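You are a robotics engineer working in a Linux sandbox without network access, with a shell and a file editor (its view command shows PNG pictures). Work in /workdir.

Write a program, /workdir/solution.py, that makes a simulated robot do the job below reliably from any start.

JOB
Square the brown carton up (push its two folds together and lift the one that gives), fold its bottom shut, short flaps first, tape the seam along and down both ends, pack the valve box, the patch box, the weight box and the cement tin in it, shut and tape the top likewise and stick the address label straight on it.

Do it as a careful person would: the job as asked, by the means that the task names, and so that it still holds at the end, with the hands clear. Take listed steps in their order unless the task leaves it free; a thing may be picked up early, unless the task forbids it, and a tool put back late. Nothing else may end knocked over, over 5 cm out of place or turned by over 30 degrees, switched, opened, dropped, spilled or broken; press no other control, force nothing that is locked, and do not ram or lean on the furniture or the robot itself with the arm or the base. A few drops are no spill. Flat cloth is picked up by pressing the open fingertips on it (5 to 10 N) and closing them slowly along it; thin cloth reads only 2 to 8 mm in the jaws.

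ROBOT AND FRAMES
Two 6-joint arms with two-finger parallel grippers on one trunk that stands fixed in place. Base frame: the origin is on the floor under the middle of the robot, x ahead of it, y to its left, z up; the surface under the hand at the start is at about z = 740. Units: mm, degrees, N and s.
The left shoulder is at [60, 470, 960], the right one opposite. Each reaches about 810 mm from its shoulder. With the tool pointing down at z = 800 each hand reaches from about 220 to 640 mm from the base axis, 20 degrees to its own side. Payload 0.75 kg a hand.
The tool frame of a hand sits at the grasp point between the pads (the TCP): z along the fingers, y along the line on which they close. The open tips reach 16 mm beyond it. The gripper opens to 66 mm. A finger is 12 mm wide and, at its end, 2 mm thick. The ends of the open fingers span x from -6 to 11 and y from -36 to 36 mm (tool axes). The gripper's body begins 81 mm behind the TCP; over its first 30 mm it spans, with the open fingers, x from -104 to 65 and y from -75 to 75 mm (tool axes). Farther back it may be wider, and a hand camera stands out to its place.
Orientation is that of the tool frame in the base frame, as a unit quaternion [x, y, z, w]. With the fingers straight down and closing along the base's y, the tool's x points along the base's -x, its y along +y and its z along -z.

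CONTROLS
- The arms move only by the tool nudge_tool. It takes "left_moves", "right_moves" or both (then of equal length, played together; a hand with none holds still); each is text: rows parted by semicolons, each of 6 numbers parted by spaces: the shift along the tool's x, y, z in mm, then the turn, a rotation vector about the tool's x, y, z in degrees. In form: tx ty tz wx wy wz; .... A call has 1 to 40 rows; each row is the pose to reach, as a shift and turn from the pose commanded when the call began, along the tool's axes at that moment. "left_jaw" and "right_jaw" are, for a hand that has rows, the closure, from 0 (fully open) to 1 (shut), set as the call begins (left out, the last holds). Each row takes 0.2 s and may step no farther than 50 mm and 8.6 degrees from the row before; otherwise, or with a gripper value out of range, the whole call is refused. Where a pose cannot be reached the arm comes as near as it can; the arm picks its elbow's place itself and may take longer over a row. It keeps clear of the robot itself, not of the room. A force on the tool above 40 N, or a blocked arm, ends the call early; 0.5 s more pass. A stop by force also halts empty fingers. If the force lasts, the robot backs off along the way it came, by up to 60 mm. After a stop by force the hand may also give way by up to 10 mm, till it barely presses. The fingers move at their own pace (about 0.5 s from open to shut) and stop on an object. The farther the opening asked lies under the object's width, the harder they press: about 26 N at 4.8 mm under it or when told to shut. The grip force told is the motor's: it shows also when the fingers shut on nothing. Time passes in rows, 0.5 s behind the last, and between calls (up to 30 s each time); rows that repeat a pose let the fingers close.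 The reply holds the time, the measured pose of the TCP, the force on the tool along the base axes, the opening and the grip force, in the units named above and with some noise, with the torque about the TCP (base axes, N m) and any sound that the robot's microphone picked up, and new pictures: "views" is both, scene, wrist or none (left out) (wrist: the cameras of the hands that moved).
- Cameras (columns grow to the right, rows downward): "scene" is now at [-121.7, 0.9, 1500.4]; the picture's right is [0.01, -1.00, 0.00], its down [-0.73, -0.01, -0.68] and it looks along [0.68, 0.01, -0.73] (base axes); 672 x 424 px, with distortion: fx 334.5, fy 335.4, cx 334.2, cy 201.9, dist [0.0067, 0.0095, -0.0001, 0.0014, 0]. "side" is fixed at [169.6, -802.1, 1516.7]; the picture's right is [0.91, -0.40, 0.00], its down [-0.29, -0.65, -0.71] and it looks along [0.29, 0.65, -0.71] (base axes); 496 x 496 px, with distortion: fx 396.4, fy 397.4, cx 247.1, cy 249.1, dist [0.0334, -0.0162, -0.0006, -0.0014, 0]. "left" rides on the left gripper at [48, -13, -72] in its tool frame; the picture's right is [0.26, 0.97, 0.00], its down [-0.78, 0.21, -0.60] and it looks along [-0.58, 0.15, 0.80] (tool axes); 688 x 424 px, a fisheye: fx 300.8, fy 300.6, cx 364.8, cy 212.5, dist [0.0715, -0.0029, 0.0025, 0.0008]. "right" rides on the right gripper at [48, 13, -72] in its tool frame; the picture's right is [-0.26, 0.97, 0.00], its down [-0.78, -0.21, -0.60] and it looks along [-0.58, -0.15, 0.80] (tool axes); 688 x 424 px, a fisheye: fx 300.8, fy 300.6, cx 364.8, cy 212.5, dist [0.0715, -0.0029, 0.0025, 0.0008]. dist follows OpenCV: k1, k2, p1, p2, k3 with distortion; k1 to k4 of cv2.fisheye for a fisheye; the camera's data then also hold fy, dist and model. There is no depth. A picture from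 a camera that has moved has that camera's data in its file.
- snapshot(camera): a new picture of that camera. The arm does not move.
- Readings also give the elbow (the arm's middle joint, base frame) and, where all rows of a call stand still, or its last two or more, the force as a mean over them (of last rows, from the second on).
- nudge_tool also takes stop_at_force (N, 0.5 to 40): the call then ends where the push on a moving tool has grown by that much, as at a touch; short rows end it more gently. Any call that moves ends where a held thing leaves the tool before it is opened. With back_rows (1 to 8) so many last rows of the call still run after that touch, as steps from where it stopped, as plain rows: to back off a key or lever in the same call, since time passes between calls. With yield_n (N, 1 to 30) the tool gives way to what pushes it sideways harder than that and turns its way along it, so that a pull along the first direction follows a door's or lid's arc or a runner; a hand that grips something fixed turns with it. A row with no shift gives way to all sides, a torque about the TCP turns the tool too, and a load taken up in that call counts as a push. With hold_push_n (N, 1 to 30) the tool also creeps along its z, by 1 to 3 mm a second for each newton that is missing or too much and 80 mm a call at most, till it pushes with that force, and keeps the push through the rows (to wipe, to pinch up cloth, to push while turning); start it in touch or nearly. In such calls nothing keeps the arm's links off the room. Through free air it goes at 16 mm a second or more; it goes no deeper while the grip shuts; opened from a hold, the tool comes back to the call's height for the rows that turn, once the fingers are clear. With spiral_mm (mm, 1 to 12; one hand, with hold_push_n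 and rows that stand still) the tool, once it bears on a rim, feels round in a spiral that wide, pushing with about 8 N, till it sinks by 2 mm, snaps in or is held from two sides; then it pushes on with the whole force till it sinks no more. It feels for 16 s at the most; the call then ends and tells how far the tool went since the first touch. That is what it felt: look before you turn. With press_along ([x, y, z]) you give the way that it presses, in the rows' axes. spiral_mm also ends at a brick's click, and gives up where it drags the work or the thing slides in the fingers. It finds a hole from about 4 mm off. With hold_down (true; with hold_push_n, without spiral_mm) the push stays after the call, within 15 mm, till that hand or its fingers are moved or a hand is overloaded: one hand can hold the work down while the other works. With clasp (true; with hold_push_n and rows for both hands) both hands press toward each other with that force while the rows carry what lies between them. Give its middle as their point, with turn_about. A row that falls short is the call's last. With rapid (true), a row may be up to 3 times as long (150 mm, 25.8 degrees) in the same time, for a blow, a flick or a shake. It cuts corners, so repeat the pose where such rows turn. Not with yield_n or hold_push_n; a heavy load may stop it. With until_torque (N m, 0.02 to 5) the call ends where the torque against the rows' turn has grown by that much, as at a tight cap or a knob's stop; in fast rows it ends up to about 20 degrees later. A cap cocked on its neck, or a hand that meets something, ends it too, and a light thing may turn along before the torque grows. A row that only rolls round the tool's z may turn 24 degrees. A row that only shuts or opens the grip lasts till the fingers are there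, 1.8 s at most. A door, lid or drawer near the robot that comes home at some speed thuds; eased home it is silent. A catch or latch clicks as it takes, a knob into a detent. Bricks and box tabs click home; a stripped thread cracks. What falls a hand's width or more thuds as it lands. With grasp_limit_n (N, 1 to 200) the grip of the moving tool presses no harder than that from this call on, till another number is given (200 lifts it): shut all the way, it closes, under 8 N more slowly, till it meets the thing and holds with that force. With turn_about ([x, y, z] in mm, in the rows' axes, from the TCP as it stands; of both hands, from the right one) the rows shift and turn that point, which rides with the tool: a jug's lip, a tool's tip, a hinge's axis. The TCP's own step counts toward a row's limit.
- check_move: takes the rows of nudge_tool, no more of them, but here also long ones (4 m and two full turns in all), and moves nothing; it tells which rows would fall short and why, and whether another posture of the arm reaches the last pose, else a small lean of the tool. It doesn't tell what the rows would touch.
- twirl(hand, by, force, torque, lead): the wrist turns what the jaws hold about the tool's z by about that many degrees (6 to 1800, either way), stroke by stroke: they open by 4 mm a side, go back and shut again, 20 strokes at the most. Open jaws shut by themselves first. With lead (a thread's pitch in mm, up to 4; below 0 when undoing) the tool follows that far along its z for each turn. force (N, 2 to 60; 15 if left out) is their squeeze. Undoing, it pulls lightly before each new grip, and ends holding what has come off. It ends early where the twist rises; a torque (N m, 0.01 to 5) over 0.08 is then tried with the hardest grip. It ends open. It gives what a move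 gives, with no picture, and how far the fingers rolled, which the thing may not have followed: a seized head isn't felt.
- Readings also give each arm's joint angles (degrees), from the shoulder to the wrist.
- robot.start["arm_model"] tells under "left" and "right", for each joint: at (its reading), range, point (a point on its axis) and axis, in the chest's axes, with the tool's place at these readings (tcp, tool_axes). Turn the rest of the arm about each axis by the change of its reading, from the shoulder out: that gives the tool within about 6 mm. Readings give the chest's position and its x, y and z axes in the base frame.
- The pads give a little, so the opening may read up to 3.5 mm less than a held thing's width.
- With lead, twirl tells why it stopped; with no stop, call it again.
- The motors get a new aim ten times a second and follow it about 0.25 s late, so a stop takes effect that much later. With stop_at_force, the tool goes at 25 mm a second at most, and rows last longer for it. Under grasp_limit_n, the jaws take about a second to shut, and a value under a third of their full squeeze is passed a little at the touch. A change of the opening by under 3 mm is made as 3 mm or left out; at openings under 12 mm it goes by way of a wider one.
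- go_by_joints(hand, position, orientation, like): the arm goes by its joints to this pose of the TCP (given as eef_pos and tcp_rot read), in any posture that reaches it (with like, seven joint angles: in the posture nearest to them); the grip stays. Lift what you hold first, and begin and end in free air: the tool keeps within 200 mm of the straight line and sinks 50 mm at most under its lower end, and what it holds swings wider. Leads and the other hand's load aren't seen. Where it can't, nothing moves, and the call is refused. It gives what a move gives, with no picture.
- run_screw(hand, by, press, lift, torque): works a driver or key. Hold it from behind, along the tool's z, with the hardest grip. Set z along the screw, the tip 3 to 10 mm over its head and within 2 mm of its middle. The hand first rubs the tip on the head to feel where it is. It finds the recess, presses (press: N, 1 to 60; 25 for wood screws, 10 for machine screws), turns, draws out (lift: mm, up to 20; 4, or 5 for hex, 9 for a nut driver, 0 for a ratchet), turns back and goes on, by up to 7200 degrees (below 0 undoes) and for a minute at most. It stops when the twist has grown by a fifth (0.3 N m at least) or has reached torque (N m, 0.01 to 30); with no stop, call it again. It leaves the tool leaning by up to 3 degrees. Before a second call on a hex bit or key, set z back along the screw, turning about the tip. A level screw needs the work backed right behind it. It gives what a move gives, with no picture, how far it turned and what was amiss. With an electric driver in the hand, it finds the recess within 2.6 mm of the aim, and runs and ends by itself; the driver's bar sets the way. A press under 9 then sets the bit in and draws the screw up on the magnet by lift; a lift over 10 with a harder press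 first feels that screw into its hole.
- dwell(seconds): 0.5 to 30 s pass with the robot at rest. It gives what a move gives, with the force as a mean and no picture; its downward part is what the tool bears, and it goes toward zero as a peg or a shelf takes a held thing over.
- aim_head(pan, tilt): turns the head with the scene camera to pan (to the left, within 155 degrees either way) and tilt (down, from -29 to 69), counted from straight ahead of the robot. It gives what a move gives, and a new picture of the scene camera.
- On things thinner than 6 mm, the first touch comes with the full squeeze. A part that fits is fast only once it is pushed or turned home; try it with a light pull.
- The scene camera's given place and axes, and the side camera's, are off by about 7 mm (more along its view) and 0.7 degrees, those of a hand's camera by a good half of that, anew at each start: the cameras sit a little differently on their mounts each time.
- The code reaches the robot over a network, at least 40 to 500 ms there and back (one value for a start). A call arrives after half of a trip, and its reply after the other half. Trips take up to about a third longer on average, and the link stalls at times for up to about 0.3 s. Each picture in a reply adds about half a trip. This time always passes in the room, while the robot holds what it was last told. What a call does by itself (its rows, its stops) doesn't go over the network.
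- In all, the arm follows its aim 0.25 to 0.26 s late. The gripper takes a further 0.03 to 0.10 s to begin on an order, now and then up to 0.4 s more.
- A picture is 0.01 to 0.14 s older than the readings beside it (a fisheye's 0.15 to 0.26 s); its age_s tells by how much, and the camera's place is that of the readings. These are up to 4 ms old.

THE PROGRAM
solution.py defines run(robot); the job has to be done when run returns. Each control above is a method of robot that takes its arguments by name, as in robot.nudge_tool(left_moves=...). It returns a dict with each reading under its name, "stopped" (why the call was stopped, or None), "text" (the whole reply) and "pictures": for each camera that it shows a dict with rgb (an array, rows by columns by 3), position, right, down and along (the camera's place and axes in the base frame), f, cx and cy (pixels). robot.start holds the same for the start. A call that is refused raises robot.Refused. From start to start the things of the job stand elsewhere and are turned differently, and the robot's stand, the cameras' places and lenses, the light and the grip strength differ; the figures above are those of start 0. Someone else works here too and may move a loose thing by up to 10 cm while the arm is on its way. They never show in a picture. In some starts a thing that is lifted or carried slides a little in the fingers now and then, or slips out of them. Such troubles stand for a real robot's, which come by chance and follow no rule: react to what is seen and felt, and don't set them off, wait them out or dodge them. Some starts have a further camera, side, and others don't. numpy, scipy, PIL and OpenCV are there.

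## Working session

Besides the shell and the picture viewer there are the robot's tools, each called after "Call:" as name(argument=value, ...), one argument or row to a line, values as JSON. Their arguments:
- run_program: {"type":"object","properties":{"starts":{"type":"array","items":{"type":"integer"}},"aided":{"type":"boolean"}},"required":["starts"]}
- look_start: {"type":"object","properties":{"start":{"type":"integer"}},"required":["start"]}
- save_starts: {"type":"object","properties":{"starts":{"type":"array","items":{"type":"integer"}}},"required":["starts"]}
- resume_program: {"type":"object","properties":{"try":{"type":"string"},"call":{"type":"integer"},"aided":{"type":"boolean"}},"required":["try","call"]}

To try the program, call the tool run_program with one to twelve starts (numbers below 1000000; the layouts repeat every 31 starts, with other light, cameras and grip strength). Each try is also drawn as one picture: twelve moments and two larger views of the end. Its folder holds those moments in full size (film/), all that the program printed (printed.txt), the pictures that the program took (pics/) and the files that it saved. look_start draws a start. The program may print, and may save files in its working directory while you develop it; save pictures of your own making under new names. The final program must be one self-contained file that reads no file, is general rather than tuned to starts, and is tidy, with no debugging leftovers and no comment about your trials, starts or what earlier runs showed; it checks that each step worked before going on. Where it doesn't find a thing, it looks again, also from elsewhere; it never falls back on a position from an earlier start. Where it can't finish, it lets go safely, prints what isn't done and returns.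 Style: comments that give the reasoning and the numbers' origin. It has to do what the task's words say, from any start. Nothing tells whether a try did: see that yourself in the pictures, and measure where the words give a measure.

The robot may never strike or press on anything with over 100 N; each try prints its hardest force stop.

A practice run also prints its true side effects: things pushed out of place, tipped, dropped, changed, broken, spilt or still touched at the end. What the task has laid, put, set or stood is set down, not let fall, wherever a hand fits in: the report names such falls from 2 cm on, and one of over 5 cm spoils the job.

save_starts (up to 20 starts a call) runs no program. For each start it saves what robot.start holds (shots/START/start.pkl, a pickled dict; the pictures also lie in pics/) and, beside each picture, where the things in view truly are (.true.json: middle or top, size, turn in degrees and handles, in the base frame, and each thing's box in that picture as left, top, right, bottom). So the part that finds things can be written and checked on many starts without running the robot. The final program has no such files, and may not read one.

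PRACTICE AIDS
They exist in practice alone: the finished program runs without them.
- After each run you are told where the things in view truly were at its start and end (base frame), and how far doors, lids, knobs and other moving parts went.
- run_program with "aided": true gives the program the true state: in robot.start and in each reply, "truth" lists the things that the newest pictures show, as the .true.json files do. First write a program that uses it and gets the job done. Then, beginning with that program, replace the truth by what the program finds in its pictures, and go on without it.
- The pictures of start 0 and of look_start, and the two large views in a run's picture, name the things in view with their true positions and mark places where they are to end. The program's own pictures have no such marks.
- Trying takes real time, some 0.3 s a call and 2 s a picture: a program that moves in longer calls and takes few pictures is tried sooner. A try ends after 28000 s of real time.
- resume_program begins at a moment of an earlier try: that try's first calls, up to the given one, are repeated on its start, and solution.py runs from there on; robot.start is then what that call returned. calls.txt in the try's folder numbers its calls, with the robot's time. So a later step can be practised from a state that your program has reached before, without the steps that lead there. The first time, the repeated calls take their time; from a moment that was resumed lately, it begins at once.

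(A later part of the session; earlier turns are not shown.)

```bash
cd /workdir; cat src/a_geometry.py; cat src/d_things.py
```

```text
import contextlib
import functools
import heapq
import itertools
import math
import re

import cv2
import numpy as np
from scipy import ndimage
from scipy.optimize import least_squares
from scipy.spatial.transform import Rotation

L, R = "left", "right"
X, Y, Z = np.eye(3)
TABLE = 740.0


class Trouble(Exception):
    """A step did not do what it should."""


# ---------------------------------------------------------------- geometry (mm, degrees, 4 x 4 poses)

def vec(*a):
    return np.array(a, float)


def norm(v):
    return float(np.linalg.norm(v))


def unit(v):
    return np.asarray(v, float) / norm(v)


def sin(deg):
    return math.sin(math.radians(deg))


def cos(deg):
    return math.cos(math.radians(deg))


def wrap(a, period=360.0):
    return (a + period / 2) % period - period / 2


def rot(axis, deg):
    x, y, z = unit(axis)
    c, s = cos(deg), sin(deg)
    k = 1 - c
    return np.array([[c + x * x * k, x * y * k - z * s, x * z * k + y * s],
                     [x * y * k + z * s, c + y * y * k, y * z * k - x * s],
                     [x * z * k - y * s, y * z * k + x * s, c + z * z * k]])


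def rotv(v):
    return rot(v, norm(v)) if norm(v) > 1e-9 else np.eye(3)


def logr(m):
    return np.degrees(Rotation.from_matrix(m).as_rotvec())


def pose(p=(0, 0, 0), r=None):
    t = np.eye(4)
    t[:3, 3] = p
    if r is not None:
        t[:3, :3] = r
    return t


def level(x, y, yaw, z=TABLE):
    return pose((x, y, z), rot(Z, yaw))


def yaw_of(t):
    return math.degrees(math.atan2(t[1, 0], t[0, 0]))


def inv(t):
    return pose(-t[:3, :3].T @ t[:3, 3], t[:3, :3].T)


def at(t, p):
    return np.asarray(p, float) @ t[:3, :3].T + t[:3, 3]


def shifted(t, d):
    return pose(t[:3, 3] + d, t[:3, :3])


def backed(t, mm):
    """The tool drawn back along its own axis."""
    return shifted(t, -mm * t[:3, 2])


def axes(z, y=None, x=None):
    """The turn whose z is given and whose y (or x) lies as near to the given one as it can."""
    z = unit(z)
    y = np.cross(z, x) if y is None else y
    y = unit(y - z * np.dot(y, z))
    return np.column_stack([np.cross(y, z), y, z])


def lean(deg, way):
    """Straight down, leant by deg toward the level direction way."""
    return -Z * cos(deg) + unit(way) * sin(deg)


def blend(a, b, s):
    return pose(a[:3, 3] * (1 - s) + b[:3, 3] * s, a[:3, :3] @ rotv(s * logr(a[:3, :3].T @ b[:3, :3])))


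def gap(a, b):
    turn = math.degrees(math.acos(min(1.0, max(-1.0, (np.sum(a[:3, :3] * b[:3, :3]) - 1) / 2))))
    return norm(a[:3, 3] - b[:3, 3]), turn


def between(a, b, mm=30, deg=6):
    """Poses after a up to b, in steps no longer than mm and deg."""
    d, r = gap(a, b)
    n = max(1, math.ceil(max(d / mm, r / deg) - 1e-6))
    return [blend(a, b, (k + 1) / n) for k in range(n)]


def chain(poses, mm=30, deg=6):
    return [poses[0]] + [t for a, b in zip(poses, poses[1:]) for t in between(a, b, mm, deg)]


def grid(*ranges):
    return np.array(list(itertools.product(*ranges)), float)


def block(xs, ys, zs):
    return grid(xs, ys, zs)


def ring(x, y, radius, heights, n=16):
    return np.array([(x + radius * cos(360 * k / n), y + radius * sin(360 * k / n), z) for z in heights for k in range(n)])


# ---------------------------------------------------------------- the arm
# Link lengths and joint ranges are those of robot.start["arm_model"]; the third of its seven joints is fixed.

SHOULDER = {L: vec(60, 470, 960), R: vec(60, -470, 960)}
MIRROR = {L: -1.0, R: 1.0}
STAND_EDGE, STAND_TOP = 186.0, 835.0    # of the platform that both arms are bolted to
UPPER_ARM, FOREARM, WRIST = vec(59.55, 0, 300), 300.0, 199.7
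Q_LO, Q_HI = vec(-175, -104, 2, -175, -105, -175), vec(175, 70, 178, 175, 126, 175)
# What each joint's reading lacks of its true angle; the calibration fills this in.
ZERO = {L: np.zeros(6), R: np.zeros(6)}


def links(hand, q):
    """Elbow, wrist and tool pose."""
    m = MIRROR[hand]
    r2 = rot(Z, m * q[0]) @ rot(Y, q[1])
    r3 = r2 @ rot(Y, q[2])
    elbow = SHOULDER[hand] + r2 @ UPPER_ARM
    wrist = elbow + r3[:, 2] * FOREARM
    r6 = r3 @ rot(Z, m * q[3]) @ rot(Y, q[4]) @ rot(Z, m * q[5])
    return elbow, wrist, pose(wrist + r6[:, 2] * WRIST, r6)


def fk(hand, q):
    return links(hand, q)[2]


def slack_of_joints(hand, q):
    """Degrees left to the nearest end of a joint's range. A nearly straight elbow counts as an end too."""
    return min(np.min(q - Q_LO - ZERO[hand]), np.min(Q_HI + ZERO[hand] - q), q[2] - 18)


def postures(hand, t):
    """The sets of joint angles (elbow up, wrist bent either way) that put the tool at t."""
    m = MIRROR[hand]
    w = t[:3, 3] - WRIST * t[:3, 2] - SHOULDER[hand]
    upper = norm(UPPER_ARM)
    c = (w @ w - upper ** 2 - FOREARM ** 2) / (2 * upper * FOREARM)
    if abs(c) > 1:
        return []
    bend, knee = math.acos(c), math.atan2(UPPER_ARM[0], UPPER_ARM[2])
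    q1 = math.degrees(math.atan2(w[1], w[0]))
    q2 = math.degrees(math.atan2(math.hypot(w[0], w[1]), w[2]) - knee
                      - math.atan2(FOREARM * math.sin(bend), upper + FOREARM * math.cos(bend)))
    q3 = math.degrees(bend + knee)
    r = (rot(Z, q1) @ rot(Y, q2 + q3)).T @ t[:3, :3]
    found = []
    for s in (1, -1):
        q5 = s * math.degrees(math.acos(min(1.0, max(-1.0, r[2, 2]))))
        q4 = math.degrees(math.atan2(s * r[1, 2], s * r[0, 2]))
        q6 = math.degrees(math.atan2(s * r[2, 1], -s * r[2, 0]))
        found.append(vec(m * q1, q2, q3, m * q4, q5, m * q6))
    return [q for q in found if slack_of_joints(hand, q) > -4]


def wrist_motor(hand, q):
    """The middle of the motor that stands out to one side of the wrist."""
    return at(fk(hand, np.r_[q[:5], 0]), (-50, 0, 45 - WRIST))


def slack_of_posture(hand, q):
    """Also counts a nearly straight wrist, where small turns of the tool swing the forearm's roll about, and the
    mm between the wrist's motor and the robot's own stand."""
    x, _, z = wrist_motor(hand, q)
    return min(slack_of_joints(hand, q), abs(q[4]) - 6, max(x - STAND_EDGE, z - STAND_TOP) - 32)


def ik(hand, t, near):
    return min(postures(hand, t), key=lambda q: np.abs(q - near)[3:].sum(), default=None)


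def follow(hand, poses, q):
    """Joint angles along the poses from q on, or None where the arm would have to jump."""
    path = []
    for t in poses:
        before, q = q, ik(hand, t, q)
        if q is None or np.abs(q - before).max() > 45:
            return None
        path.append(q)
    return path


def ways(hand, poses, bend=None):
    """(joint slack, first joint angles) for each posture that carries through all the poses. bend: the wrist's sign."""
    poses = chain(poses, 50, 8)
    paths = filter(None, (follow(hand, poses, q) for q in postures(hand, poses[0]) if bend is None or bend * q[4] > 0))
    return [(min(slack_of_posture(hand, q) for q in path), path[0]) for path in paths]


def ease(hand, poses, bend=None):
    """The joint slack of the best way through the poses; below 0, there is none."""
    return max((slack for slack, _ in ways(hand, poses, bend)), default=-99.0)


# ---------------------------------------------------------------- the things
# Sizes were measured on the things themselves. The carton's walls are 240 x 170 inside and 3.5 thick.

HALF_LONG, HALF_SHORT, FLAP = 122.0, 87.0, 85.0     # to the middle of the card
SHORT_DROP = 4.0                                    # the short flaps are hinged this much nearer the middle
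ON_FLAPS, ON_BOTTOM = 187.0, 103.0                  # height of the upper long hinges, upside down and upright
FLAT_LONG, FLAT_HALF = 411.0, 136.0


def outline_of(panel):
    return [(panel[k], panel[(k + 1) % 4]) for k in range(4)]


def flat_model(x):
    """The flat carton. x: the middle of its left fold and its yaw; the carton lies toward that frame's -y."""
    frame = level(*x[:3], TABLE + 9)
    top = np.array([(-FLAT_HALF, 0, -3), (FLAT_HALF, 0, -3), (FLAT_HALF, -FLAT_LONG, 2), (-FLAT_HALF, -FLAT_LONG, 2)])
    slots = [((s * 52, -170, 3), (s * FLAT_HALF, -170, 3)) for s in (1, -1)]
    return at(frame, np.array(outline_of(top) + slots)), at(frame, top[None])


def tube(frame, depth, skew, flaps):
    """Lines and panels of the opened carton. The frame is in the middle of one opening, with y along the seam and
    z out of the carton. flaps: how far the flaps at +y, -y, +x and -x are folded in; skew: degrees off square."""
    wide = (HALF_SHORT + 1) * vec(cos(skew), sin(skew), 0)
    long = (HALF_LONG + 1) * Y
    lines, panels = [], []
    for out, along, drop, angle in zip((long, -long, wide, -wide), (wide, wide, long, long), (SHORT_DROP, SHORT_DROP, 0, 0), flaps):
        inward = -unit(out - along * (out @ along) / (along @ along))
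        hinge, foot, side = out - drop * Z, out - (depth - drop * (depth > 150)) * Z, along - 3 * unit(along)
        tip = hinge + FLAP * (Z * cos(angle) + inward * sin(angle))
        panels += [(foot - along, foot + along, hinge + along, hinge - along), (hinge - side, hinge + side, tip + side, tip - side)]
        lines += [(foot - along, foot + along)] + outline_of(panels[-1])
    lines += [(i * long + j * wide - depth * Z, i * long + j * wide) for i in (1, -1) for j in (1, -1)]
    return at(frame, np.array(lines)), at(frame, np.array(panels))


def standing_model(height):
    """x: place and yaw, skew, and the four upper flaps."""
    return lambda x: tube(level(*x[:3], TABLE + height), height, x[3], x[4:])


def lying_frame(x):
    """The frame of the opening that faces the robot, for a carton on its side. x: place, yaw and skew."""
    return level(*x[:3], TABLE + 2 + HALF_SHORT * cos(x[3])) @ pose(-51 * X, rot(Y, -90))


def half_turned_model(x):
    """The taped carton on its side, its opening away from the robot. x: place and yaw of its walls' middle."""
    return tube(level(*x, TABLE + HALF_SHORT + 2) @ pose(51 * X, rot(Y, 90)), ON_BOTTOM, 0, (0, 0, 0, 0))


def lying_model(x):
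    return tube(lying_frame(x), ON_FLAPS, x[3], (0, 0, 0, 0))


# The goods: length, width and height, and the colour that each is known by.
VALVE, PATCH, WEIGHT, TIN = "valve box", "patch box", "weight box", "cement tin"
SIZES = {VALVE: (85, 48, 42), PATCH: (80, 52, 32), WEIGHT: (70, 45, 34), TIN: (50, 50, 52)}
COLOUR = {VALVE: "green", PATCH: "red", WEIGHT: "blue", TIN: "yellow"}
# The tape gun lies on its side. Its frame is on the roller, x toward the nose and y toward the roll.
GUN_MIDDLE = TABLE + 29
HANDLE = block((-295, -168), (22, 44), (-17, 17))
HUB = ring(-105, 59, 37, [25], 20)
# The label lies on the feeder, x toward its heading; the peel bar sticks out beside its free end.
FEEDER_TOP = TABLE + 75
LABEL_HALF = vec(57, 38)
LABEL_SHEET = block((-57, 57), (-38, 38), [0])
LABEL_WHITE = np.vstack([LABEL_SHEET, block((-32, -24), (-50, 50), [0])])


class Good:
    """One of the goods as it lies: its length, width and height, and its frame on the bench, with x along its length."""

    def __init__(self, name, size, frame=None):
        self.name, self.size, self.frame = name, size, frame
        a, b, h = size
        self.round = name == TIN and size == SIZES[TIN]
        if name == TIN:
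            self.corners = ring(0, 0, a / 2, (0, h), 20) if self.round else ring(0, h / 2, h / 2, (-a / 2, a / 2), 20)[:, (2, 0, 1)]
        else:
            self.corners = block((-a / 2, a / 2), (-b / 2, b / 2), (0, h))
        # The jaws open no wider than need be: some goods stand only 3 cm from their neighbours.
        self.opening = b + 13.0

    def moved(self, frame):
        return Good(self.name, self.size, frame)


def fit_patches(view, outlines, corners, floor, fits_here, yaws):
    """Fits a shape, whose frame is at the height floor, to each patch. Returns (mean miss, frame), best first."""
    found = []
    for outline in outlines:
        middle = view.at_height(outline, floor + corners[:, 2].mean()).mean(0)
        if fits_here(middle) and view.holds(outline, 1).all():
            guesses = [(*(middle - rot(Z, yaw) @ corners.mean(0))[:2], yaw) for yaw in yaws]
            x, miss = fit_outline(view, outline, lambda x: at(level(*x, floor), corners), guesses, vec(99, 99, 60))
            found.append((miss, level(*x, floor)))
    return sorted(found, key=lambda f: f[0])


def find_good(view, name, fits_here, tumbled=False):
    """(mean miss, good) for each patch of its colour, best first. One that has tumbled may lie on any face."""
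    a, b, h = SIZES[name]
    sizes = [(a, b, h)] + ([] if not tumbled else [(h, a, b)] if name == TIN else [(a, h, b), (b, h, a)])
    # The tin's white lid reaches 25 mm from its yellow tag.
    outlines = blobs(view, COLOUR[name], 32 * view.f[0] / (view.eye[2] - TABLE - h))
    return sorted(((miss, good.moved(frame)) for good in (Good(name, size) for size in sizes)
                   for miss, frame in fit_patches(view, outlines, good.corners, TABLE, fits_here, (0,) if good.round else (0, 60, 120))),
                  key=lambda f: f[0])


def find_gun(view):
    """The gun's frame from its red handle and its red hub, or None."""
    outlines = blobs(view, "red")
    handles, hubs = (fit_patches(view, outlines, shape - shape.mean(0) * (1, 1, 0), GUN_MIDDLE, lambda p: p[1] < -150, yaws)
                     for shape, yaws in ((HANDLE, (-50, 0, 50)), (HUB, (0,))))
    apart = (HUB.mean(0) - HANDLE.mean(0)) * (1, 1, 0)
    pairs = [(a + b + abs(norm(hub[:3, 3] - handle[:3, 3]) - norm(apart)), handle[:3, 3], hub[:3, 3])
             for a, handle in handles for b, hub in hubs]
    miss, handle, hub = min(pairs, key=lambda p: p[0], default=(99, None, None))
    if miss > 20:
        return None
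    turn = rot(Z, math.degrees(math.atan2(*(hub - handle)[1::-1]) - math.atan2(apart[1], apart[0])))
    return pose((handle + hub) / 2 - turn @ (HUB.mean(0) + HANDLE.mean(0)) * (0.5, 0.5, 0), turn)


def find_fallen_gun(view):
    """The gun's frame, or None. Its handle leaves four ways for it to lie, and the roll's place tells which."""
    wood, found = colour_mask(view, "wood").astype(np.float32), []
    for miss, handle in fit_patches(view, blobs(view, "red"), HANDLE - HANDLE.mean(0), GUN_MIDDLE, lambda p: p[1] < -50, (0, 60, 120)):
        for turn in (np.eye(3), rot(X, 180), rot(Y, 180), rot(Z, 180)) if miss < 5 else ():
            gun = handle @ pose(r=turn) @ pose(-HANDLE.mean(0))
            pixels = view.pixel(at(gun, ring(-105, 59, 48, (-20, 20), 20)))
            if view.holds(pixels).all():
                found.append((np.mean(np.maximum(view.read(pixels, wood), is_robot(view.read(pixels)) / 2)), gun))
    bare, gun = min(found, key=lambda f: f[0], default=(1, None))
    return gun if bare < 0.25 else None


def tape_marks(view, top, spots):
    """By how much the tape's orange (0.1 to 0.3 on top, 0.5 to 1 on the walls) shows at each spot of the seam."""
    points = at(top, spots[:, None] + grid((-52, -42, 42, 52, -9, 9), [0], [0]))
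    pixels = view.pixel(points)
    tones, free = view.read(pixels), unhidden(view.eye, at(top, spots), tube(top, ON_BOTTOM, 0, (90,) * 4)[1])
    warmth = tones[..., :2].sum(2)
    return (warmth[:, 4:].mean(1) - np.median(warmth[:, :4], axis=1)) * (free & np.all(view.holds(pixels) & (warmth > 0.2), 1))


def rim(radius, height, first, last):
    points = [(-105 + radius * cos(a), 59 + radius * sin(a), height) for a in np.linspace(first, last, 1 + (last - first) // 12)]
    return list(zip(points, points[1:]))


def held_gun_model(tool):
    """The rims of the tape roll, as far as the holding hand's camera sees them. x: as for on_handle."""
    lines = np.array(rim(55, 24, 100, 290) + rim(38, 24, 110, 280) + rim(55, -24, 140, 260))
    handle = np.array([[(-295, 21, 17), (-166, 21, 17), (-166, 45, 17), (-295, 45, 17)]])
    return lambda x: tuple(at(tool @ inv(on_handle(*x)), part) for part in (lines, handle))


def label_model(height):
    def model(x):
        sheet = at(level(*x, height), np.array([(1, 1, 0), (1, -1, 0), (-1, -1, 0), (-1, 1, 0)]) * (*LABEL_HALF, 0))
        return np.array(outline_of(sheet)), []
    return model


def held_label_model(pinch):
    """The label hanging from the fingertips at pinch. x: its shift along and across, its turn and its droop."""
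    def model(x):
        spine = [vec(-15, 0, 0), vec(0, 0, 0)]
        for share in (0.55, 1.15, 1.3):
            spine.append(spine[-1] + 33 * rot(Y, share * x[3]) @ X)
        sides = [[point + side * LABEL_HALF[1] * Y for point in spine] for side in (1, -1)]
        lines = [pair for side in sides for pair in zip(side, side[1:])] + [(sides[0][-1], sides[1][-1])]
        return at(pinch @ level(*x[:3], 0), np.array(lines)), []
    return model


def find_label(view, height, white, yaw, fits_here):
    """The label's frame, or None."""
    found = fit_patches(view, blobs(view, "white"), white, height, fits_here, (yaw - 25, yaw + 25))
    if not found or found[0][0] > 8:
        return None
    x, _ = fit_edges([view], label_model(height), (*found[0][1][:2, 3], yaw_of(found[0][1])), (4, 4, 4), (3, 2))
    return level(*x, height)
```

```bash
cd /workdir; cat src/b_view.py; cat t0.py t21.py last.sh ed.py
```

```text
# ---------------------------------------------------------------- pictures

# Colours are taken as (log R/G, log G/B, mean log): the first two hardly change with light and shade.
# The bench's wood is at this place when grey is at (0, 0); each camera's colour cast is reckoned from it.
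WOOD = vec(0.20, 0.31)


class View:
    """One picture with its camera's model."""

    def __init__(self, picture):
        self.rgb = picture["rgb"]
        u, _, vt = np.linalg.svd(np.column_stack([picture["right"], picture["down"], picture["along"]]))
        self.pose = pose(picture["position"], u @ vt)
        self.f = vec(picture["f"], picture.get("fy", picture["f"]))
        self.c = vec(picture["cx"], picture["cy"])
        self.k = np.array(picture.get("dist", np.zeros(5)), float)
        self.fisheye = picture.get("model") == "fisheye"
        r, g, b = np.moveaxis(np.log(self.rgb.astype(np.float32) + 4), 2, 0)
        self.tone = np.dstack([r - g, g - b, (r + g + b) / 3])

    @property
    def eye(self):
        return self.pose[:3, 3]

    def _bend(self, a):
        k = self.k
        return a * (1 + k[0] * a ** 2 + k[1] * a ** 4 + k[2] * a ** 6 + k[3] * a ** 8)

    def _warp(self, x, y):
        k = self.k
        r2 = np.minimum(x * x + y * y, 4.0)
        g = 1 + r2 * (k[0] + r2 * (k[1] + r2 * k[4]))
        return (x * g + 2 * k[2] * x * y + k[3] * (r2 + 2 * x * x),
                y * g + k[2] * (r2 + 2 * y * y) + 2 * k[3] * x * y)

    def pixel(self, points):
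        x, y, z = np.moveaxis(at(inv(self.pose), points), -1, 0)
        if self.fisheye:
            r = np.hypot(x, y) + 1e-9
            g = self._bend(np.minimum(np.arctan2(r, z), 1.7)) / r
            u, v = x * g, y * g
        else:
            z = np.maximum(z, 1.0)
            u, v = self._warp(x / z, y / z)
        return np.stack([u, v], -1) * self.f + self.c

    def ray(self, pixels):
        u, v = np.moveaxis((np.asarray(pixels, float) - self.c) / self.f, -1, 0)
        if self.fisheye:
            a = r = np.hypot(u, v) + 1e-9
            for _ in range(12):
                a = a - 0.8 * (self._bend(a) - r)
            d = np.stack([u / r * np.sin(a), v / r * np.sin(a), np.cos(a)], -1)
        else:
            x, y = u, v
            for _ in range(8):
                a, b = self._warp(x, y)
                x, y = x + u - a, y + v - b
            d = np.stack([x, y, np.ones_like(x)], -1)
            d /= np.linalg.norm(d, axis=-1, keepdims=True)
        return d @ self.pose[:3, :3].T

    def at_height(self, pixels, z):
        d = self.ray(pixels)
        return self.eye + d * ((z - self.eye[2]) / np.minimum(d[..., 2], -1e-3))[..., None]

    def holds(self, pixels, margin=2):
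        return np.all((pixels > margin) & (pixels < vec(*self.rgb.shape[1::-1]) - 1 - margin), -1)

    def read(self, pixels, image=None):
        image = self.tone if image is None else image
        rows = pixels.reshape(-1, pixels.shape[-2], 2).astype(np.float32)
        values = cv2.remap(image, rows[..., 0], rows[..., 1], cv2.INTER_LINEAR, borderMode=cv2.BORDER_REPLICATE)
        return values.reshape(pixels.shape[:-1] + image.shape[2:])


def colour_cast(views):
    """What a camera adds to the tones, from the warm part of what it shows of the bench."""
    bench = grid(range(310, 620, 6), range(-700, 330, 6), [TABLE])
    tones = np.vstack([v.read(p[v.holds(p)]) for v in views for p in [v.pixel(bench)] if v.holds(p).any()])
    wood = tones[tones[:, :2].sum(1) > 0.25]
    return (np.median(wood, 0) - vec(*WOOD, 0)).astype(np.float32)


def colour_mask(view, name):
    """Bounds between the printed colours and the wood, which lie 0.3 or more apart in tone."""
    u, v, light = np.moveaxis(cv2.GaussianBlur(view.tone, (0, 0), 0.6), 2, 0)
    # Deep shade is grainy, so a stronger colour is asked for there.
    shade = np.maximum(0, -1.2 - light)
    return {"green": (u < -0.15 - 0.3 * shade) & (v > -0.02 + 0.1 * shade),
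            "blue": (u < -0.08) & (v < -0.2 - 0.3 * shade),
            "red": (u > 0.36) & (v < 0.02 + 0.45 * u - 0.1 * u * u),
            "yellow": (v > 0.62) & (u < 0.04 + 0.25 * v) & (u > -0.1),
            "white": (light > 0.1) & (u < 0.13) & (u > -0.2) & (v < 0.16) & (v > -0.2),
            "wood": (np.abs(u - WOOD[0]) < 0.12) & (np.abs(v - WOOD[1]) < 0.17) & (light > -1.1)}[name]


def disc(size):
    return cv2.getStructuringElement(cv2.MORPH_ELLIPSE, (int(size) | 1,) * 2)


def blobs(view, name, with_print=0):
    """Outlines (pixels) of the patches of a colour. White that touches one and reaches no farther than with_print
    pixels from it is print, and belongs to it."""
    mask = colour_mask(view, name).astype(np.uint8)
    mask &= cv2.morphologyEx(mask, cv2.MORPH_OPEN, np.ones((2, 2), np.uint8))
    if with_print:
        away = cv2.distanceTransform(1 - mask, cv2.DIST_L2, 3)
        whites, count = ndimage.label(colour_mask(view, "white"))
        index = np.arange(count + 1)
        belongs = (ndimage.minimum(away, whites, index) < 4.5) & (ndimage.maximum(away, whites, index) < with_print) & (index > 0)
        mask |= belongs[whites]
    count, groups = cv2.connectedComponents(cv2.dilate(mask, disc(5 if view.fisheye else 3)))
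    groups *= mask
    found = [np.argwhere(groups == k)[:, ::-1] for k in np.flatnonzero(np.bincount(groups.ravel(), minlength=count) > 25) if k]
    return [cv2.convexHull(p.astype(np.int32))[:, 0].astype(float) for p in found]


def fit_outline(view, outline, shape, guesses, spread):
    """Fits a convex shape to a patch: in each of 24 directions both must reach equally far.

    shape(x) gives the shape's corners. Returns x and the mean miss in mm."""
    rays = view.ray(outline)
    frame = axes(rays.mean(0), view.pose[:3, 1])
    compass = ring(0, 0, 1, [0], 24)[:, :2].T

    def reach(directions):
        p = directions @ frame
        return (p[:, :2] / p[:, 2:] @ compass).max(0)

    seen = reach(rays) + 0.5 / view.f[0]
    far = norm(shape(guesses[0]).mean(0) - view.eye)
    blur = max(1.0, 0.6 * far / view.f[0])

    def fit(x0):
        def misses(x):
            return np.r_[far * (reach(shape(x) - view.eye) - seen), (x - x0) / spread]
        result = least_squares(misses, x0, loss="soft_l1", f_scale=blur, max_nfev=30)
        return result.x, float(np.abs(result.fun[:24]).mean())

    return min((fit(np.array(x0, float)) for x0 in guesses), key=lambda f: f[1])


# ---------------------------------------------------------------- models of flat panels, fitted by their edges

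def dots(lines, counts):
    """Points spread along lines (n x 2 x 3), and the lines' directions there."""
    which = np.repeat(np.arange(len(lines)), counts)
    share = np.concatenate([(np.arange(n) + 1.0) / (n + 1) for n in counts])[:, None]
    run = (lines[:, 1] - lines[:, 0])[which]
    return lines[which, 0] + share * run, run / np.linalg.norm(run, axis=1, keepdims=True)


def dot_counts(lines, step):
    return np.maximum(2, np.linalg.norm(lines[:, 1] - lines[:, 0], axis=1) // step).astype(int)


def unhidden(eye, points, panels):
    """Which points no panel (a parallelogram of four corners) hides. A panel doesn't hide what lies on it."""
    free = np.ones(len(points), bool)
    sight = points - eye
    far = np.linalg.norm(sight, axis=1)
    for corner, a, _, b in panels:
        frame = np.linalg.inv(np.column_stack([a - corner, b - corner, unit(np.cross(a - corner, b - corner))]))
        e, d = frame @ (eye - corner), sight @ frame.T
        s = -e[2] / np.where(np.abs(d[:, 2]) < 1e-9, 1e-9, d[:, 2])
        hit = e[:2] + s[:, None] * d[:, :2]
        free &= ~((s > 0) & ((1 - s) * far > 6) & np.all((hit > 0) & (hit < 1), 1))
    return free


# Card against wood differs little in hue and card against card not at all, so hue counts double and light counts.
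EDGE_WEIGHTS = np.float32([2.5, 1.5, 1.0])


def is_robot(tones):
    """The arms are dark and grey."""
    return (tones[..., 2] < -0.35) & (tones[..., 0] + tones[..., 1] < 0.2)


def across(view, points, along):
    pixels = view.pixel(points)
    d = view.pixel(points + along) - pixels
    d /= np.linalg.norm(d, axis=1, keepdims=True) + 1e-9
    return pixels, d, d[:, ::-1] * (-1, 1)


def edge_marks(view, pixels, tangent, normal, span):
    """Across each point: where the tone changes fastest (pixels off), and how much each such place counts."""
    steps = np.arange(-span - 3, span + 3.1)
    spots = (pixels[:, None, None] + steps[None, :, None, None] * normal[:, None, None]
             + vec(-2, -1, 0, 1, 2)[None, None, :, None] * tangent[:, None, None])
    tones = view.read(spots.reshape(len(pixels), -1, 2)).reshape(len(pixels), len(steps), 5, 3).mean(2)
    slope = np.linalg.norm(ndimage.gaussian_filter1d(tones, 0.8, 1, order=1) * EDGE_WEIGHTS, axis=2)
    before, here, after = slope[:, 2:-4], slope[:, 3:-3], slope[:, 4:-2]
    peak = (here >= before) & (here > after)
    offsets = steps[3:-3] + np.clip((after - before) / (2 * (2 * here - before - after) + 1e-6), -0.5, 0.5)
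    hidden = is_robot(tones[:, :-6]) & is_robot(tones[:, 6:])
    return offsets, peak * ~hidden * here ** 2 / (here ** 2 + 0.06 ** 2), ~hidden[:, span]


def fit_edges(views, model, x0, spread, spans=(8, 4, 2)):
    """Moves a model onto the edges in the pictures. model(x) gives its lines and its panels.

    Every edge near a model point pulls, in a window that narrows, so that wood grain and print are outvoted.
    Returns x and how well the visible points lie on edges (0 to 1)."""
    x0, spread = np.array(x0, float), np.array(spread, float)
    x, counts, support = x0.copy(), dot_counts(model(x0)[0], 7), 0.0
    for span in spans:
        lines, panels = model(x)
        points, along = dots(lines, counts)
        moved = [dots(model(x + 0.1 * e)[0], counts)[0] for e in np.eye(len(x))]
        slopes, offsets, weights = [], [], []
        for view in views:
            pixels, tangent, normal = across(view, points, along)
            use = np.flatnonzero(unhidden(view.eye, points, panels) & view.holds(pixels, 4))
            if len(use):
                off, weight, free = edge_marks(view, pixels[use], tangent[use], normal[use], span)
                slope = np.column_stack([np.sum((view.pixel(m) - pixels) * normal, 1) / 0.1 for m in moved])
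                slopes.append(slope[use][free])
                offsets.append(off[free])
                weights.append(weight[free])
        if sum(map(len, slopes)) < 15:
            return x, 0.0
        slopes, offsets, weights = np.vstack(slopes), np.vstack(offsets), np.vstack(weights)
        step = np.zeros(len(x))
        for width in np.geomspace(span / 2, max(0.8, span / 5), 10):
            pull = weights * np.exp(-0.5 * ((offsets - (slopes @ step)[:, None]) / width) ** 2)
            share = pull / (pull.sum(1, keepdims=True) + 0.25)
            # Neighbouring points see the same edge, so four of them count as one against the first guess.
            firm, aim = share.sum(1) / (4 * width ** 2), (share * offsets).sum(1) / (4 * width ** 2)
            step = np.linalg.solve((slopes.T * firm) @ slopes + np.diag(spread ** -2),
                                   slopes.T @ aim + (x0 - x) / spread ** 2)
        x, support = x + step, float(pull.max(1).mean())
    return x, support


def edge_maps(view):
    """For eight directions, how strong an edge runs that way near each pixel; and how rough the picture is there."""
    tone = cv2.GaussianBlur(view.tone, (0, 0), 1.0) * EDGE_WEIGHTS
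    gx, gy = cv2.Sobel(tone, -1, 1, 0) / 8, cv2.Sobel(tone, -1, 0, 1) / 8
    maps = []
    for k in range(8):
        c, s = cos(22.5 * k), sin(22.5 * k)
        net = np.linalg.norm(c * gx + s * gy, axis=2) - np.linalg.norm(c * gy - s * gx, axis=2)
        net = np.maximum(net, 0) ** 2
        maps.append(cv2.GaussianBlur(net / (net + 0.05 ** 2), (0, 0), 1.2))
    rough = cv2.GaussianBlur(np.hypot(gx[..., 2], gy[..., 2]), (0, 0), 1.5)
    warm = view.tone[..., 0] + view.tone[..., 1]
    rough = np.where(is_robot(view.tone), 0.5, np.maximum(rough / (rough + 0.015), warm < 0.2))
    return np.array(maps), rough


def search_edges(view, model, x0, reach, turn, keep=3):
    """The best rough places (x, y and yaw, the first three of x) of a plain brown model: edges on its lines,
    and no texture on its panels."""
    maps, rough = edge_maps(view)
    limit = np.array(rough.shape[::-1]) - 1
    shifts = grid(np.arange(-reach[0], reach[0] + 1, 6), np.arange(-reach[1], reach[1] + 1, 6), [0])
    found = []
    for yaw in np.arange(-turn, turn + 1, 3):
        x = np.array(x0, float)
        x[2] += yaw
        lines, panels = model(x)
        points, along = dots(lines, dot_counts(lines, 22))
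        use = unhidden(view.eye, points, panels)
        normal = across(view, points[use], along[use])[2]
        way = np.round(np.degrees(np.arctan2(normal[:, 1], normal[:, 0])) / 22.5).astype(int) % 8
        inner = np.array([c + i * (a - c) + j * (b - c) for c, a, _, b in panels for i in (0.15, 0.5, 0.85) for j in (0.2, 0.8)])
        inner = inner[unhidden(view.eye, inner, panels)]
        u, v = np.moveaxis(np.clip(view.pixel(shifts[:, None] + np.vstack([points[use], inner])) + 0.5, 0, limit).astype(int), 2, 0)
        n = len(way)
        score = maps[way, v[:, :n], u[:, :n]].mean(1) - 0.6 * rough[v[:, n:], u[:, n:]].mean(1)
        for k in np.argsort(-score)[:20]:
            found.append((score[k], np.r_[x[:2] + shifts[k, :2], x[2:]]))
    best = []
    for _, x in sorted(found, key=lambda f: -f[0]):
        if len(best) < keep and all(norm((x - other)[:3] * (1, 1, 2)) > 13 for other in best):
            best.append(x)
    return best


def locate(view, model, guesses, reach, turn, spread):
    """Searches round each guess and fits the model. Returns x and its support."""
    fits = [fit_edges([view], model, x, spread, (5, 3)) for guess in guesses for x in search_edges(view, model, guess, reach, turn)]
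    return max((fit_edges([view], model, x, spread, (4, 2, 2)) for x, _ in sorted(fits, key=lambda f: -f[1])[:2]), key=lambda f: f[1])
import json,glob,pickle,os,sys,time
exec(compile(''.join(open(f).read() for f in sorted(glob.glob('/workdir/src/*.py'))),'src','exec'))
from lt import truth
np.set_printoptions(precision=1,suppress=True,linewidth=200)
def load(f,cast=True):
    f=f[:-4] if f.endswith('.png') else f
    d=json.load(open(f+'.json')); d['rgb']=cv2.imread(f+'.png')[:,:,::-1].copy(); v=View(d)
    if cast: v.tone-=colour_cast([v])
    return v
def draw(v,lines,panels=(),im=None,col=(0,255,255),s=1):
    im=cv2.resize(v.rgb[:,:,::-1],None,fx=s,fy=s,interpolation=cv2.INTER_CUBIC) if im is None else im
    p,_=dots(np.array(lines),dot_counts(np.array(lines),7)); p=p[unhidden(v.eye,p,panels)]
    for u in (v.pixel(p)+0.5)*s:
        if 0<=u[0]<im.shape[1] and 0<=u[1]<im.shape[0]: im[int(u[1]),int(u[0])]=col
    return im
def save(ims,name='a',cols=None):
    cols=cols or len(ims); ims=list(ims)
    h=max(i.shape[0] for i in ims); w=max(i.shape[1] for i in ims)
    ims=[cv2.copyMakeBorder(i,0,h-i.shape[0],0,w-i.shape[1],0) for i in ims]
    while len(ims)%cols: ims.append(np.zeros((h,w,3),np.uint8))
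    cv2.imwrite(f'/workdir/v/{name}.png',np.vstack([np.hstack(ims[k:k+cols]) for k in range(0,len(ims),cols)]))
def crop(v,im,c,w=130,h=80,s=1):
    u=(v.pixel(np.array(c,float))*s).astype(int); w*=s; h*=s
    return cv2.copyMakeBorder(im,h,h,w,w,0)[max(0,u[1]):u[1]+2*h,max(0,u[0]):u[0]+2*w]
def survey(d):
    vs,casts,T=pickle.load(open(f'/workdir/runs/{d}/survey.pkl','rb')); out=[]
    names=[L,R]*2+['scene']+[L,R]*6+['scene']*9
    for w,name in zip(vs,names):
        v=View.__new__(View); vars(v).update(w); r,g,b=np.moveaxis(np.log(v.rgb.astype(np.float32)+4),2,0)
        v.tone=np.dstack([r-g,g-b,(r+g+b)/3])-casts[name]; v.name=name; out.append(v)
    A={}
    for f in sorted(glob.glob(f'/workdir/runs/{d}/truth*.pkl')): A.update(pickle.load(open(f,'rb')))
    return out,A
def shot(d,n):
    f=glob.glob(f'/workdir/runs/{d}*/s{n:03d}_*.pkl')[0]; w,cast,arms=pickle.load(open(f,'rb'))
    v=View.__new__(View); vars(v).update(w); v.rgb=cv2.imread(f[:-3]+'png')[:,:,::-1].copy()
    r,g,b=np.moveaxis(np.log(v.rgb.astype(np.float32)+4),2,0); v.tone=np.dstack([r-g,g-b,(r+g+b)/3])-cast; v.arms=arms
    t=os.path.dirname(f)+f'/truth{n:03d}.pkl'; v.T=pickle.load(open(t,'rb')) if os.path.exists(t) else {}
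    return v
exec(open('t0.py').read())
tail=open('devtail.py').read()
exec(tail[tail.index('def thaw'):tail.index('def truth_carton')])
def job(d,k):
    first,n,zero,state=pickle.load(open(glob.glob(f'runs/{d}*/stage{k:02d}.pkl')[0],'rb')); ZERO.update(zero); return thaw(state)
def log(*a): pass
#!/bin/bash
# last.sh [width] [grep -v pattern]
cd /workdir; D=$(ls -d runs/* | tail -1); ln -sfn $D cur; echo $D $(date +%H:%M); grep -vE "${2:-^$}" $D/log.txt 2>/dev/null | sed "s/ [lrfk][bt]=-\?[01]\b//g" | cut -c1-${1:-200}; grep -A8 Traceback $D/printed.txt | cut -c1-200
def sub(f,a,b):
    f='/workdir/src/'+[n for n in __import__('os').listdir('/workdir/src') if n[0]==f][0] if len(f)==1 else f
    s=open(f).read(); assert s.count(a)==1,(f,s.count(a),a); open(f,'w').write(s.replace(a,b))
def cut(f,a,b,new):
    f='/workdir/src/'+[n for n in __import__('os').listdir('/workdir/src') if n[0]==f][0] if len(f)==1 else f
    s=open(f).read(); assert s.count(a)==1,(f,s.count(a),a); i=s.index(a); j=s.index(b,i+1) if b else len(s); open(f,'w').write(s[:i]+new+s[j:])
```

```bash
cd /workdir; for d in runs/104_start* runs/099_start*; do echo == $d; grep -E "lag .* rip|=== done (7|17)|fell short|FAILED" $d/log.txt | grep -E "153\.|12\.\]|done|short|FAIL" | sed "s/  */ /g" | cut -c1-110; done | head -120
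```

```text
== runs/104_start13
#242 [-135. -26. 153.] lag [-1.5 -0.8 -8.2] 21.8 rip
#246 [-130. -6. 153.] lag [-0.3 -4.7 -7.9] 21.8 rip
#268 [135. -6. 12.] lag [-0.5 4. -5.9] 21.8 rip
#275 === done 7 tape the bottom cpu 6 t 622.0
#524 [-130. -26. 153.] lag [-0.7 -3.7 -5. ] 21.8 rip
#526 [-130. -6. 153.] lag [-2. -4. -7.2] 21.8 rip
#550 PRINT again: the right arm fell short [('lay_tape', 2235), ('tape_wall', 2203), ('press_roller', 2187)]
#631 [-130. -26. 153.] lag [-2.5 -5.4 -5.2] 21.8 rip
#633 [-130. -6. 153.] lag [-2. -4.7 -5.5] 21.8 rip
#657 [130. -26. 12.] lag [-1.3 2.3 1.6] 21.8 rip
#661 === done 17 tape the top cpu 19 t 1528.9
== runs/104_start17
#231 [-130. -26. 153.] lag [-1.7 -4.5 -5.7] 22.0 rip
#233 [-130. -6. 153.] lag [-2.1 -4.3 -6.2] 22.0 rip
#256 [130. -6. 12.] lag [-0.7 4.1 -3.9] 22.0 rip
#258 [130. -26. 12.] lag [-1. 3.9 -5. ] 22.0 rip
#262 === done 7 tape the bottom cpu 5 t 510.9
#498 [-130. -26. 153.] lag [-1.9 -4.7 -3.9] 22.0 rip
#500 [-130. -6. 153.] lag [-2.9 -3.8 -4.3] 22.0 rip
#523 [130. -6. 12.] lag [-0.3 5.4 -1.9] 22.0 rip
#524 PRINT again: the right arm fell short [('lay_tape', 2235), ('tape_wall', 2203), ('press_roller', 2187)]
#604 [-132.5 -26. 153. ] lag [-1.3 -3.6 -3.5] 22.0 rip
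#606 [-132.5 -6. 153. ] lag [-2.7 -3.7 -4.2] 22.0 rip
#634 PRINT again: the right arm fell short [('lay_tape', 2235), ('tape_wall', 2203), ('press_roller', 2187)]
#713 [-132.5 -26. 153. ] lag [-1.3 -3.7 -3. ] 22.0 rip
#716 [-130. -6. 153.] lag [-3. -6.1 -4.4] 22.0 rip
#737 [130. -6. 12.] lag [-1. 3.6 -3.4] 22.0 rip
#738 PRINT again: the right arm fell short [('lay_tape', 2235), ('tape_wall', 2203), ('press_roller', 2187)]
#738 FAILED 17 tape the top Trouble('the right arm fell short') [('attempt', 1549), ('lay_tape', 2235), ('tape
== runs/104_start2
#242 [-135. -26. 153.] lag [-1.3 -3.1 -6.7] 21.8 rip
#244 [-135. -6. 153.] lag [-1.1 -3. -6.7] 21.8 rip
#269 [130. -26. 12.] lag [-1. 2.7 -2.8] 21.6 rip
#273 === done 7 tape the bottom cpu 6 t 558.8
#598 [-122.5 -26. 153. ] lag [-2.1 -2.8 -6.5] 21.6 rip
#600 [-122.5 -6. 153. ] lag [-2.6 -2.9 -6.4] 21.6 rip
#688 FAILED 17 tape the top Trouble("the right arm can't reach [ 437. -379. 978.]") [('attempt', 1549), ('lay_
== runs/104_start4
#235 [-132.5 -26. 153. ] lag [-0.7 -3.3 -5.8] 21.8 rip
#237 [-132.5 -6. 153. ] lag [-0.9 -3. -6.8] 21.8 rip
#265 [130. -26. 12.] lag [-1.5 2. -1.8] 21.8 rip
#269 === done 7 tape the bottom cpu 5 t 579.4
#545 [-132.5 -26. 153. ] lag [-2.5 -3.8 -5.6] 21.8 rip
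#547 [-132.5 -6. 153. ] lag [-1.7 -3.4 -5.9] 21.8 rip
#576 [125. -26. 12.] lag [-0.2 4.5 1.1] 21.8 rip
#580 === done 17 tape the top cpu 5 t 1277.8
== runs/099_start1
#206 [-130. -26. 153.] lag [-0.5 -3.6 -4.5] 21.8 rip
#208 [-130. -6. 153.] lag [-1.2 -2.7 -6.2] 21.8 rip
#234 [125. -26. 12.] lag [-1.5 7.3 -3. ] 21.8 rip
#238 === done 7 tape the bottom cpu 7 t 573.4
#490 [-132.5 -26. 153. ] lag [-0.9 -1.5 -2.4] 21.8 rip
#492 [-132.5 -6. 153. ] lag [-2.3 -1.1 -1.3] 21.8 rip
#519 === done 17 tape the top cpu 6 t 1296.0
#603 [-132.5 -26. 153. ] lag [-1.6 -2.4 0.9] 21.8 rip
#605 [-132.5 -6. 153. ] lag [-2.4 -1.6 1.3] 21.8 rip
#625 [130. -6. 12.] lag [-2.2 2.7 1.6] 21.8 rip
#716 [-132.5 -26. 153. ] lag [-1.3 -2.4 -2.2] 21.8 rip
#718 [-132.5 -6. 153. ] lag [-3.2 -1.6 -1.6] 21.8 rip
#742 [125. -26. 12.] lag [-2. 6.4 5.5] 21.8 rip
#841 [-135. -26. 153.] lag [-0.8 -0.6 -0.9] 21.8 rip
#844 [-132.5 -6. 153. ] lag [-2.1 -1.7 0.5] 21.8 rip
#866 [130. -26. 12.] lag [-1.7 1.6 5. ] 21.8 rip
#953 [-135. -26. 153.] lag [-2.8 -8.7 3.5] 21.8 rip
#1064 FAILED 18 put the gun back and check the top's tape Trouble("the right arm can't reach [522. -72. 979.]"
== runs/099_start2
#214 [-132.5 -26. 153. ] lag [-1.4 -4.5 -6.4] 21.8 rip
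#216 [-132.5 -6. 153. ] lag [-2.1 -4.7 -6.1] 21.8 rip
#244 [125. -26. 12.] lag [-1.9 6. -2.2] 21.8 rip
#248 === done 7 tape the bottom cpu 7 t 504.4
#534 [-132.5 -26. 153. ] lag [-2.5 -4.1 -0.7] 21.8 rip
#536 [-132.5 -6. 153. ] lag [-2.9 -4.3 -1.2] 21.8 rip
#559 [130. -6. 12.] lag [-0.5 3.3 -2.3] 21.8 rip
#566 === done 17 tape the top cpu 7 t 1186.4
#616 FAILED 19 stick the label on Trouble('go_by_joints was refused: it found no way there; nothing moved') [(
== runs/099_start4
#244 [-132.5 -26. 153. ] lag [-1.3 -3. -6.9] 21.8 rip
#246 [-132.5 -6. 153. ] lag [-1.7 -2.3 -7.2] 21.8 rip
#271 [130. -6. 12.] lag [-1.3 3.6 -5. ] 21.9 rip
#276 === done 7 tape the bottom cpu 8 t 592.9
#408 FAILED 10 pack the valve box Trouble('go_by_joints was refused: it found no way there; nothing moved') [(
== runs/099_start8
#204 FAILED 5 fold the bottom's short flaps Trouble("the carton isn't seen standing") [('attempt', 1542), ('fo
```

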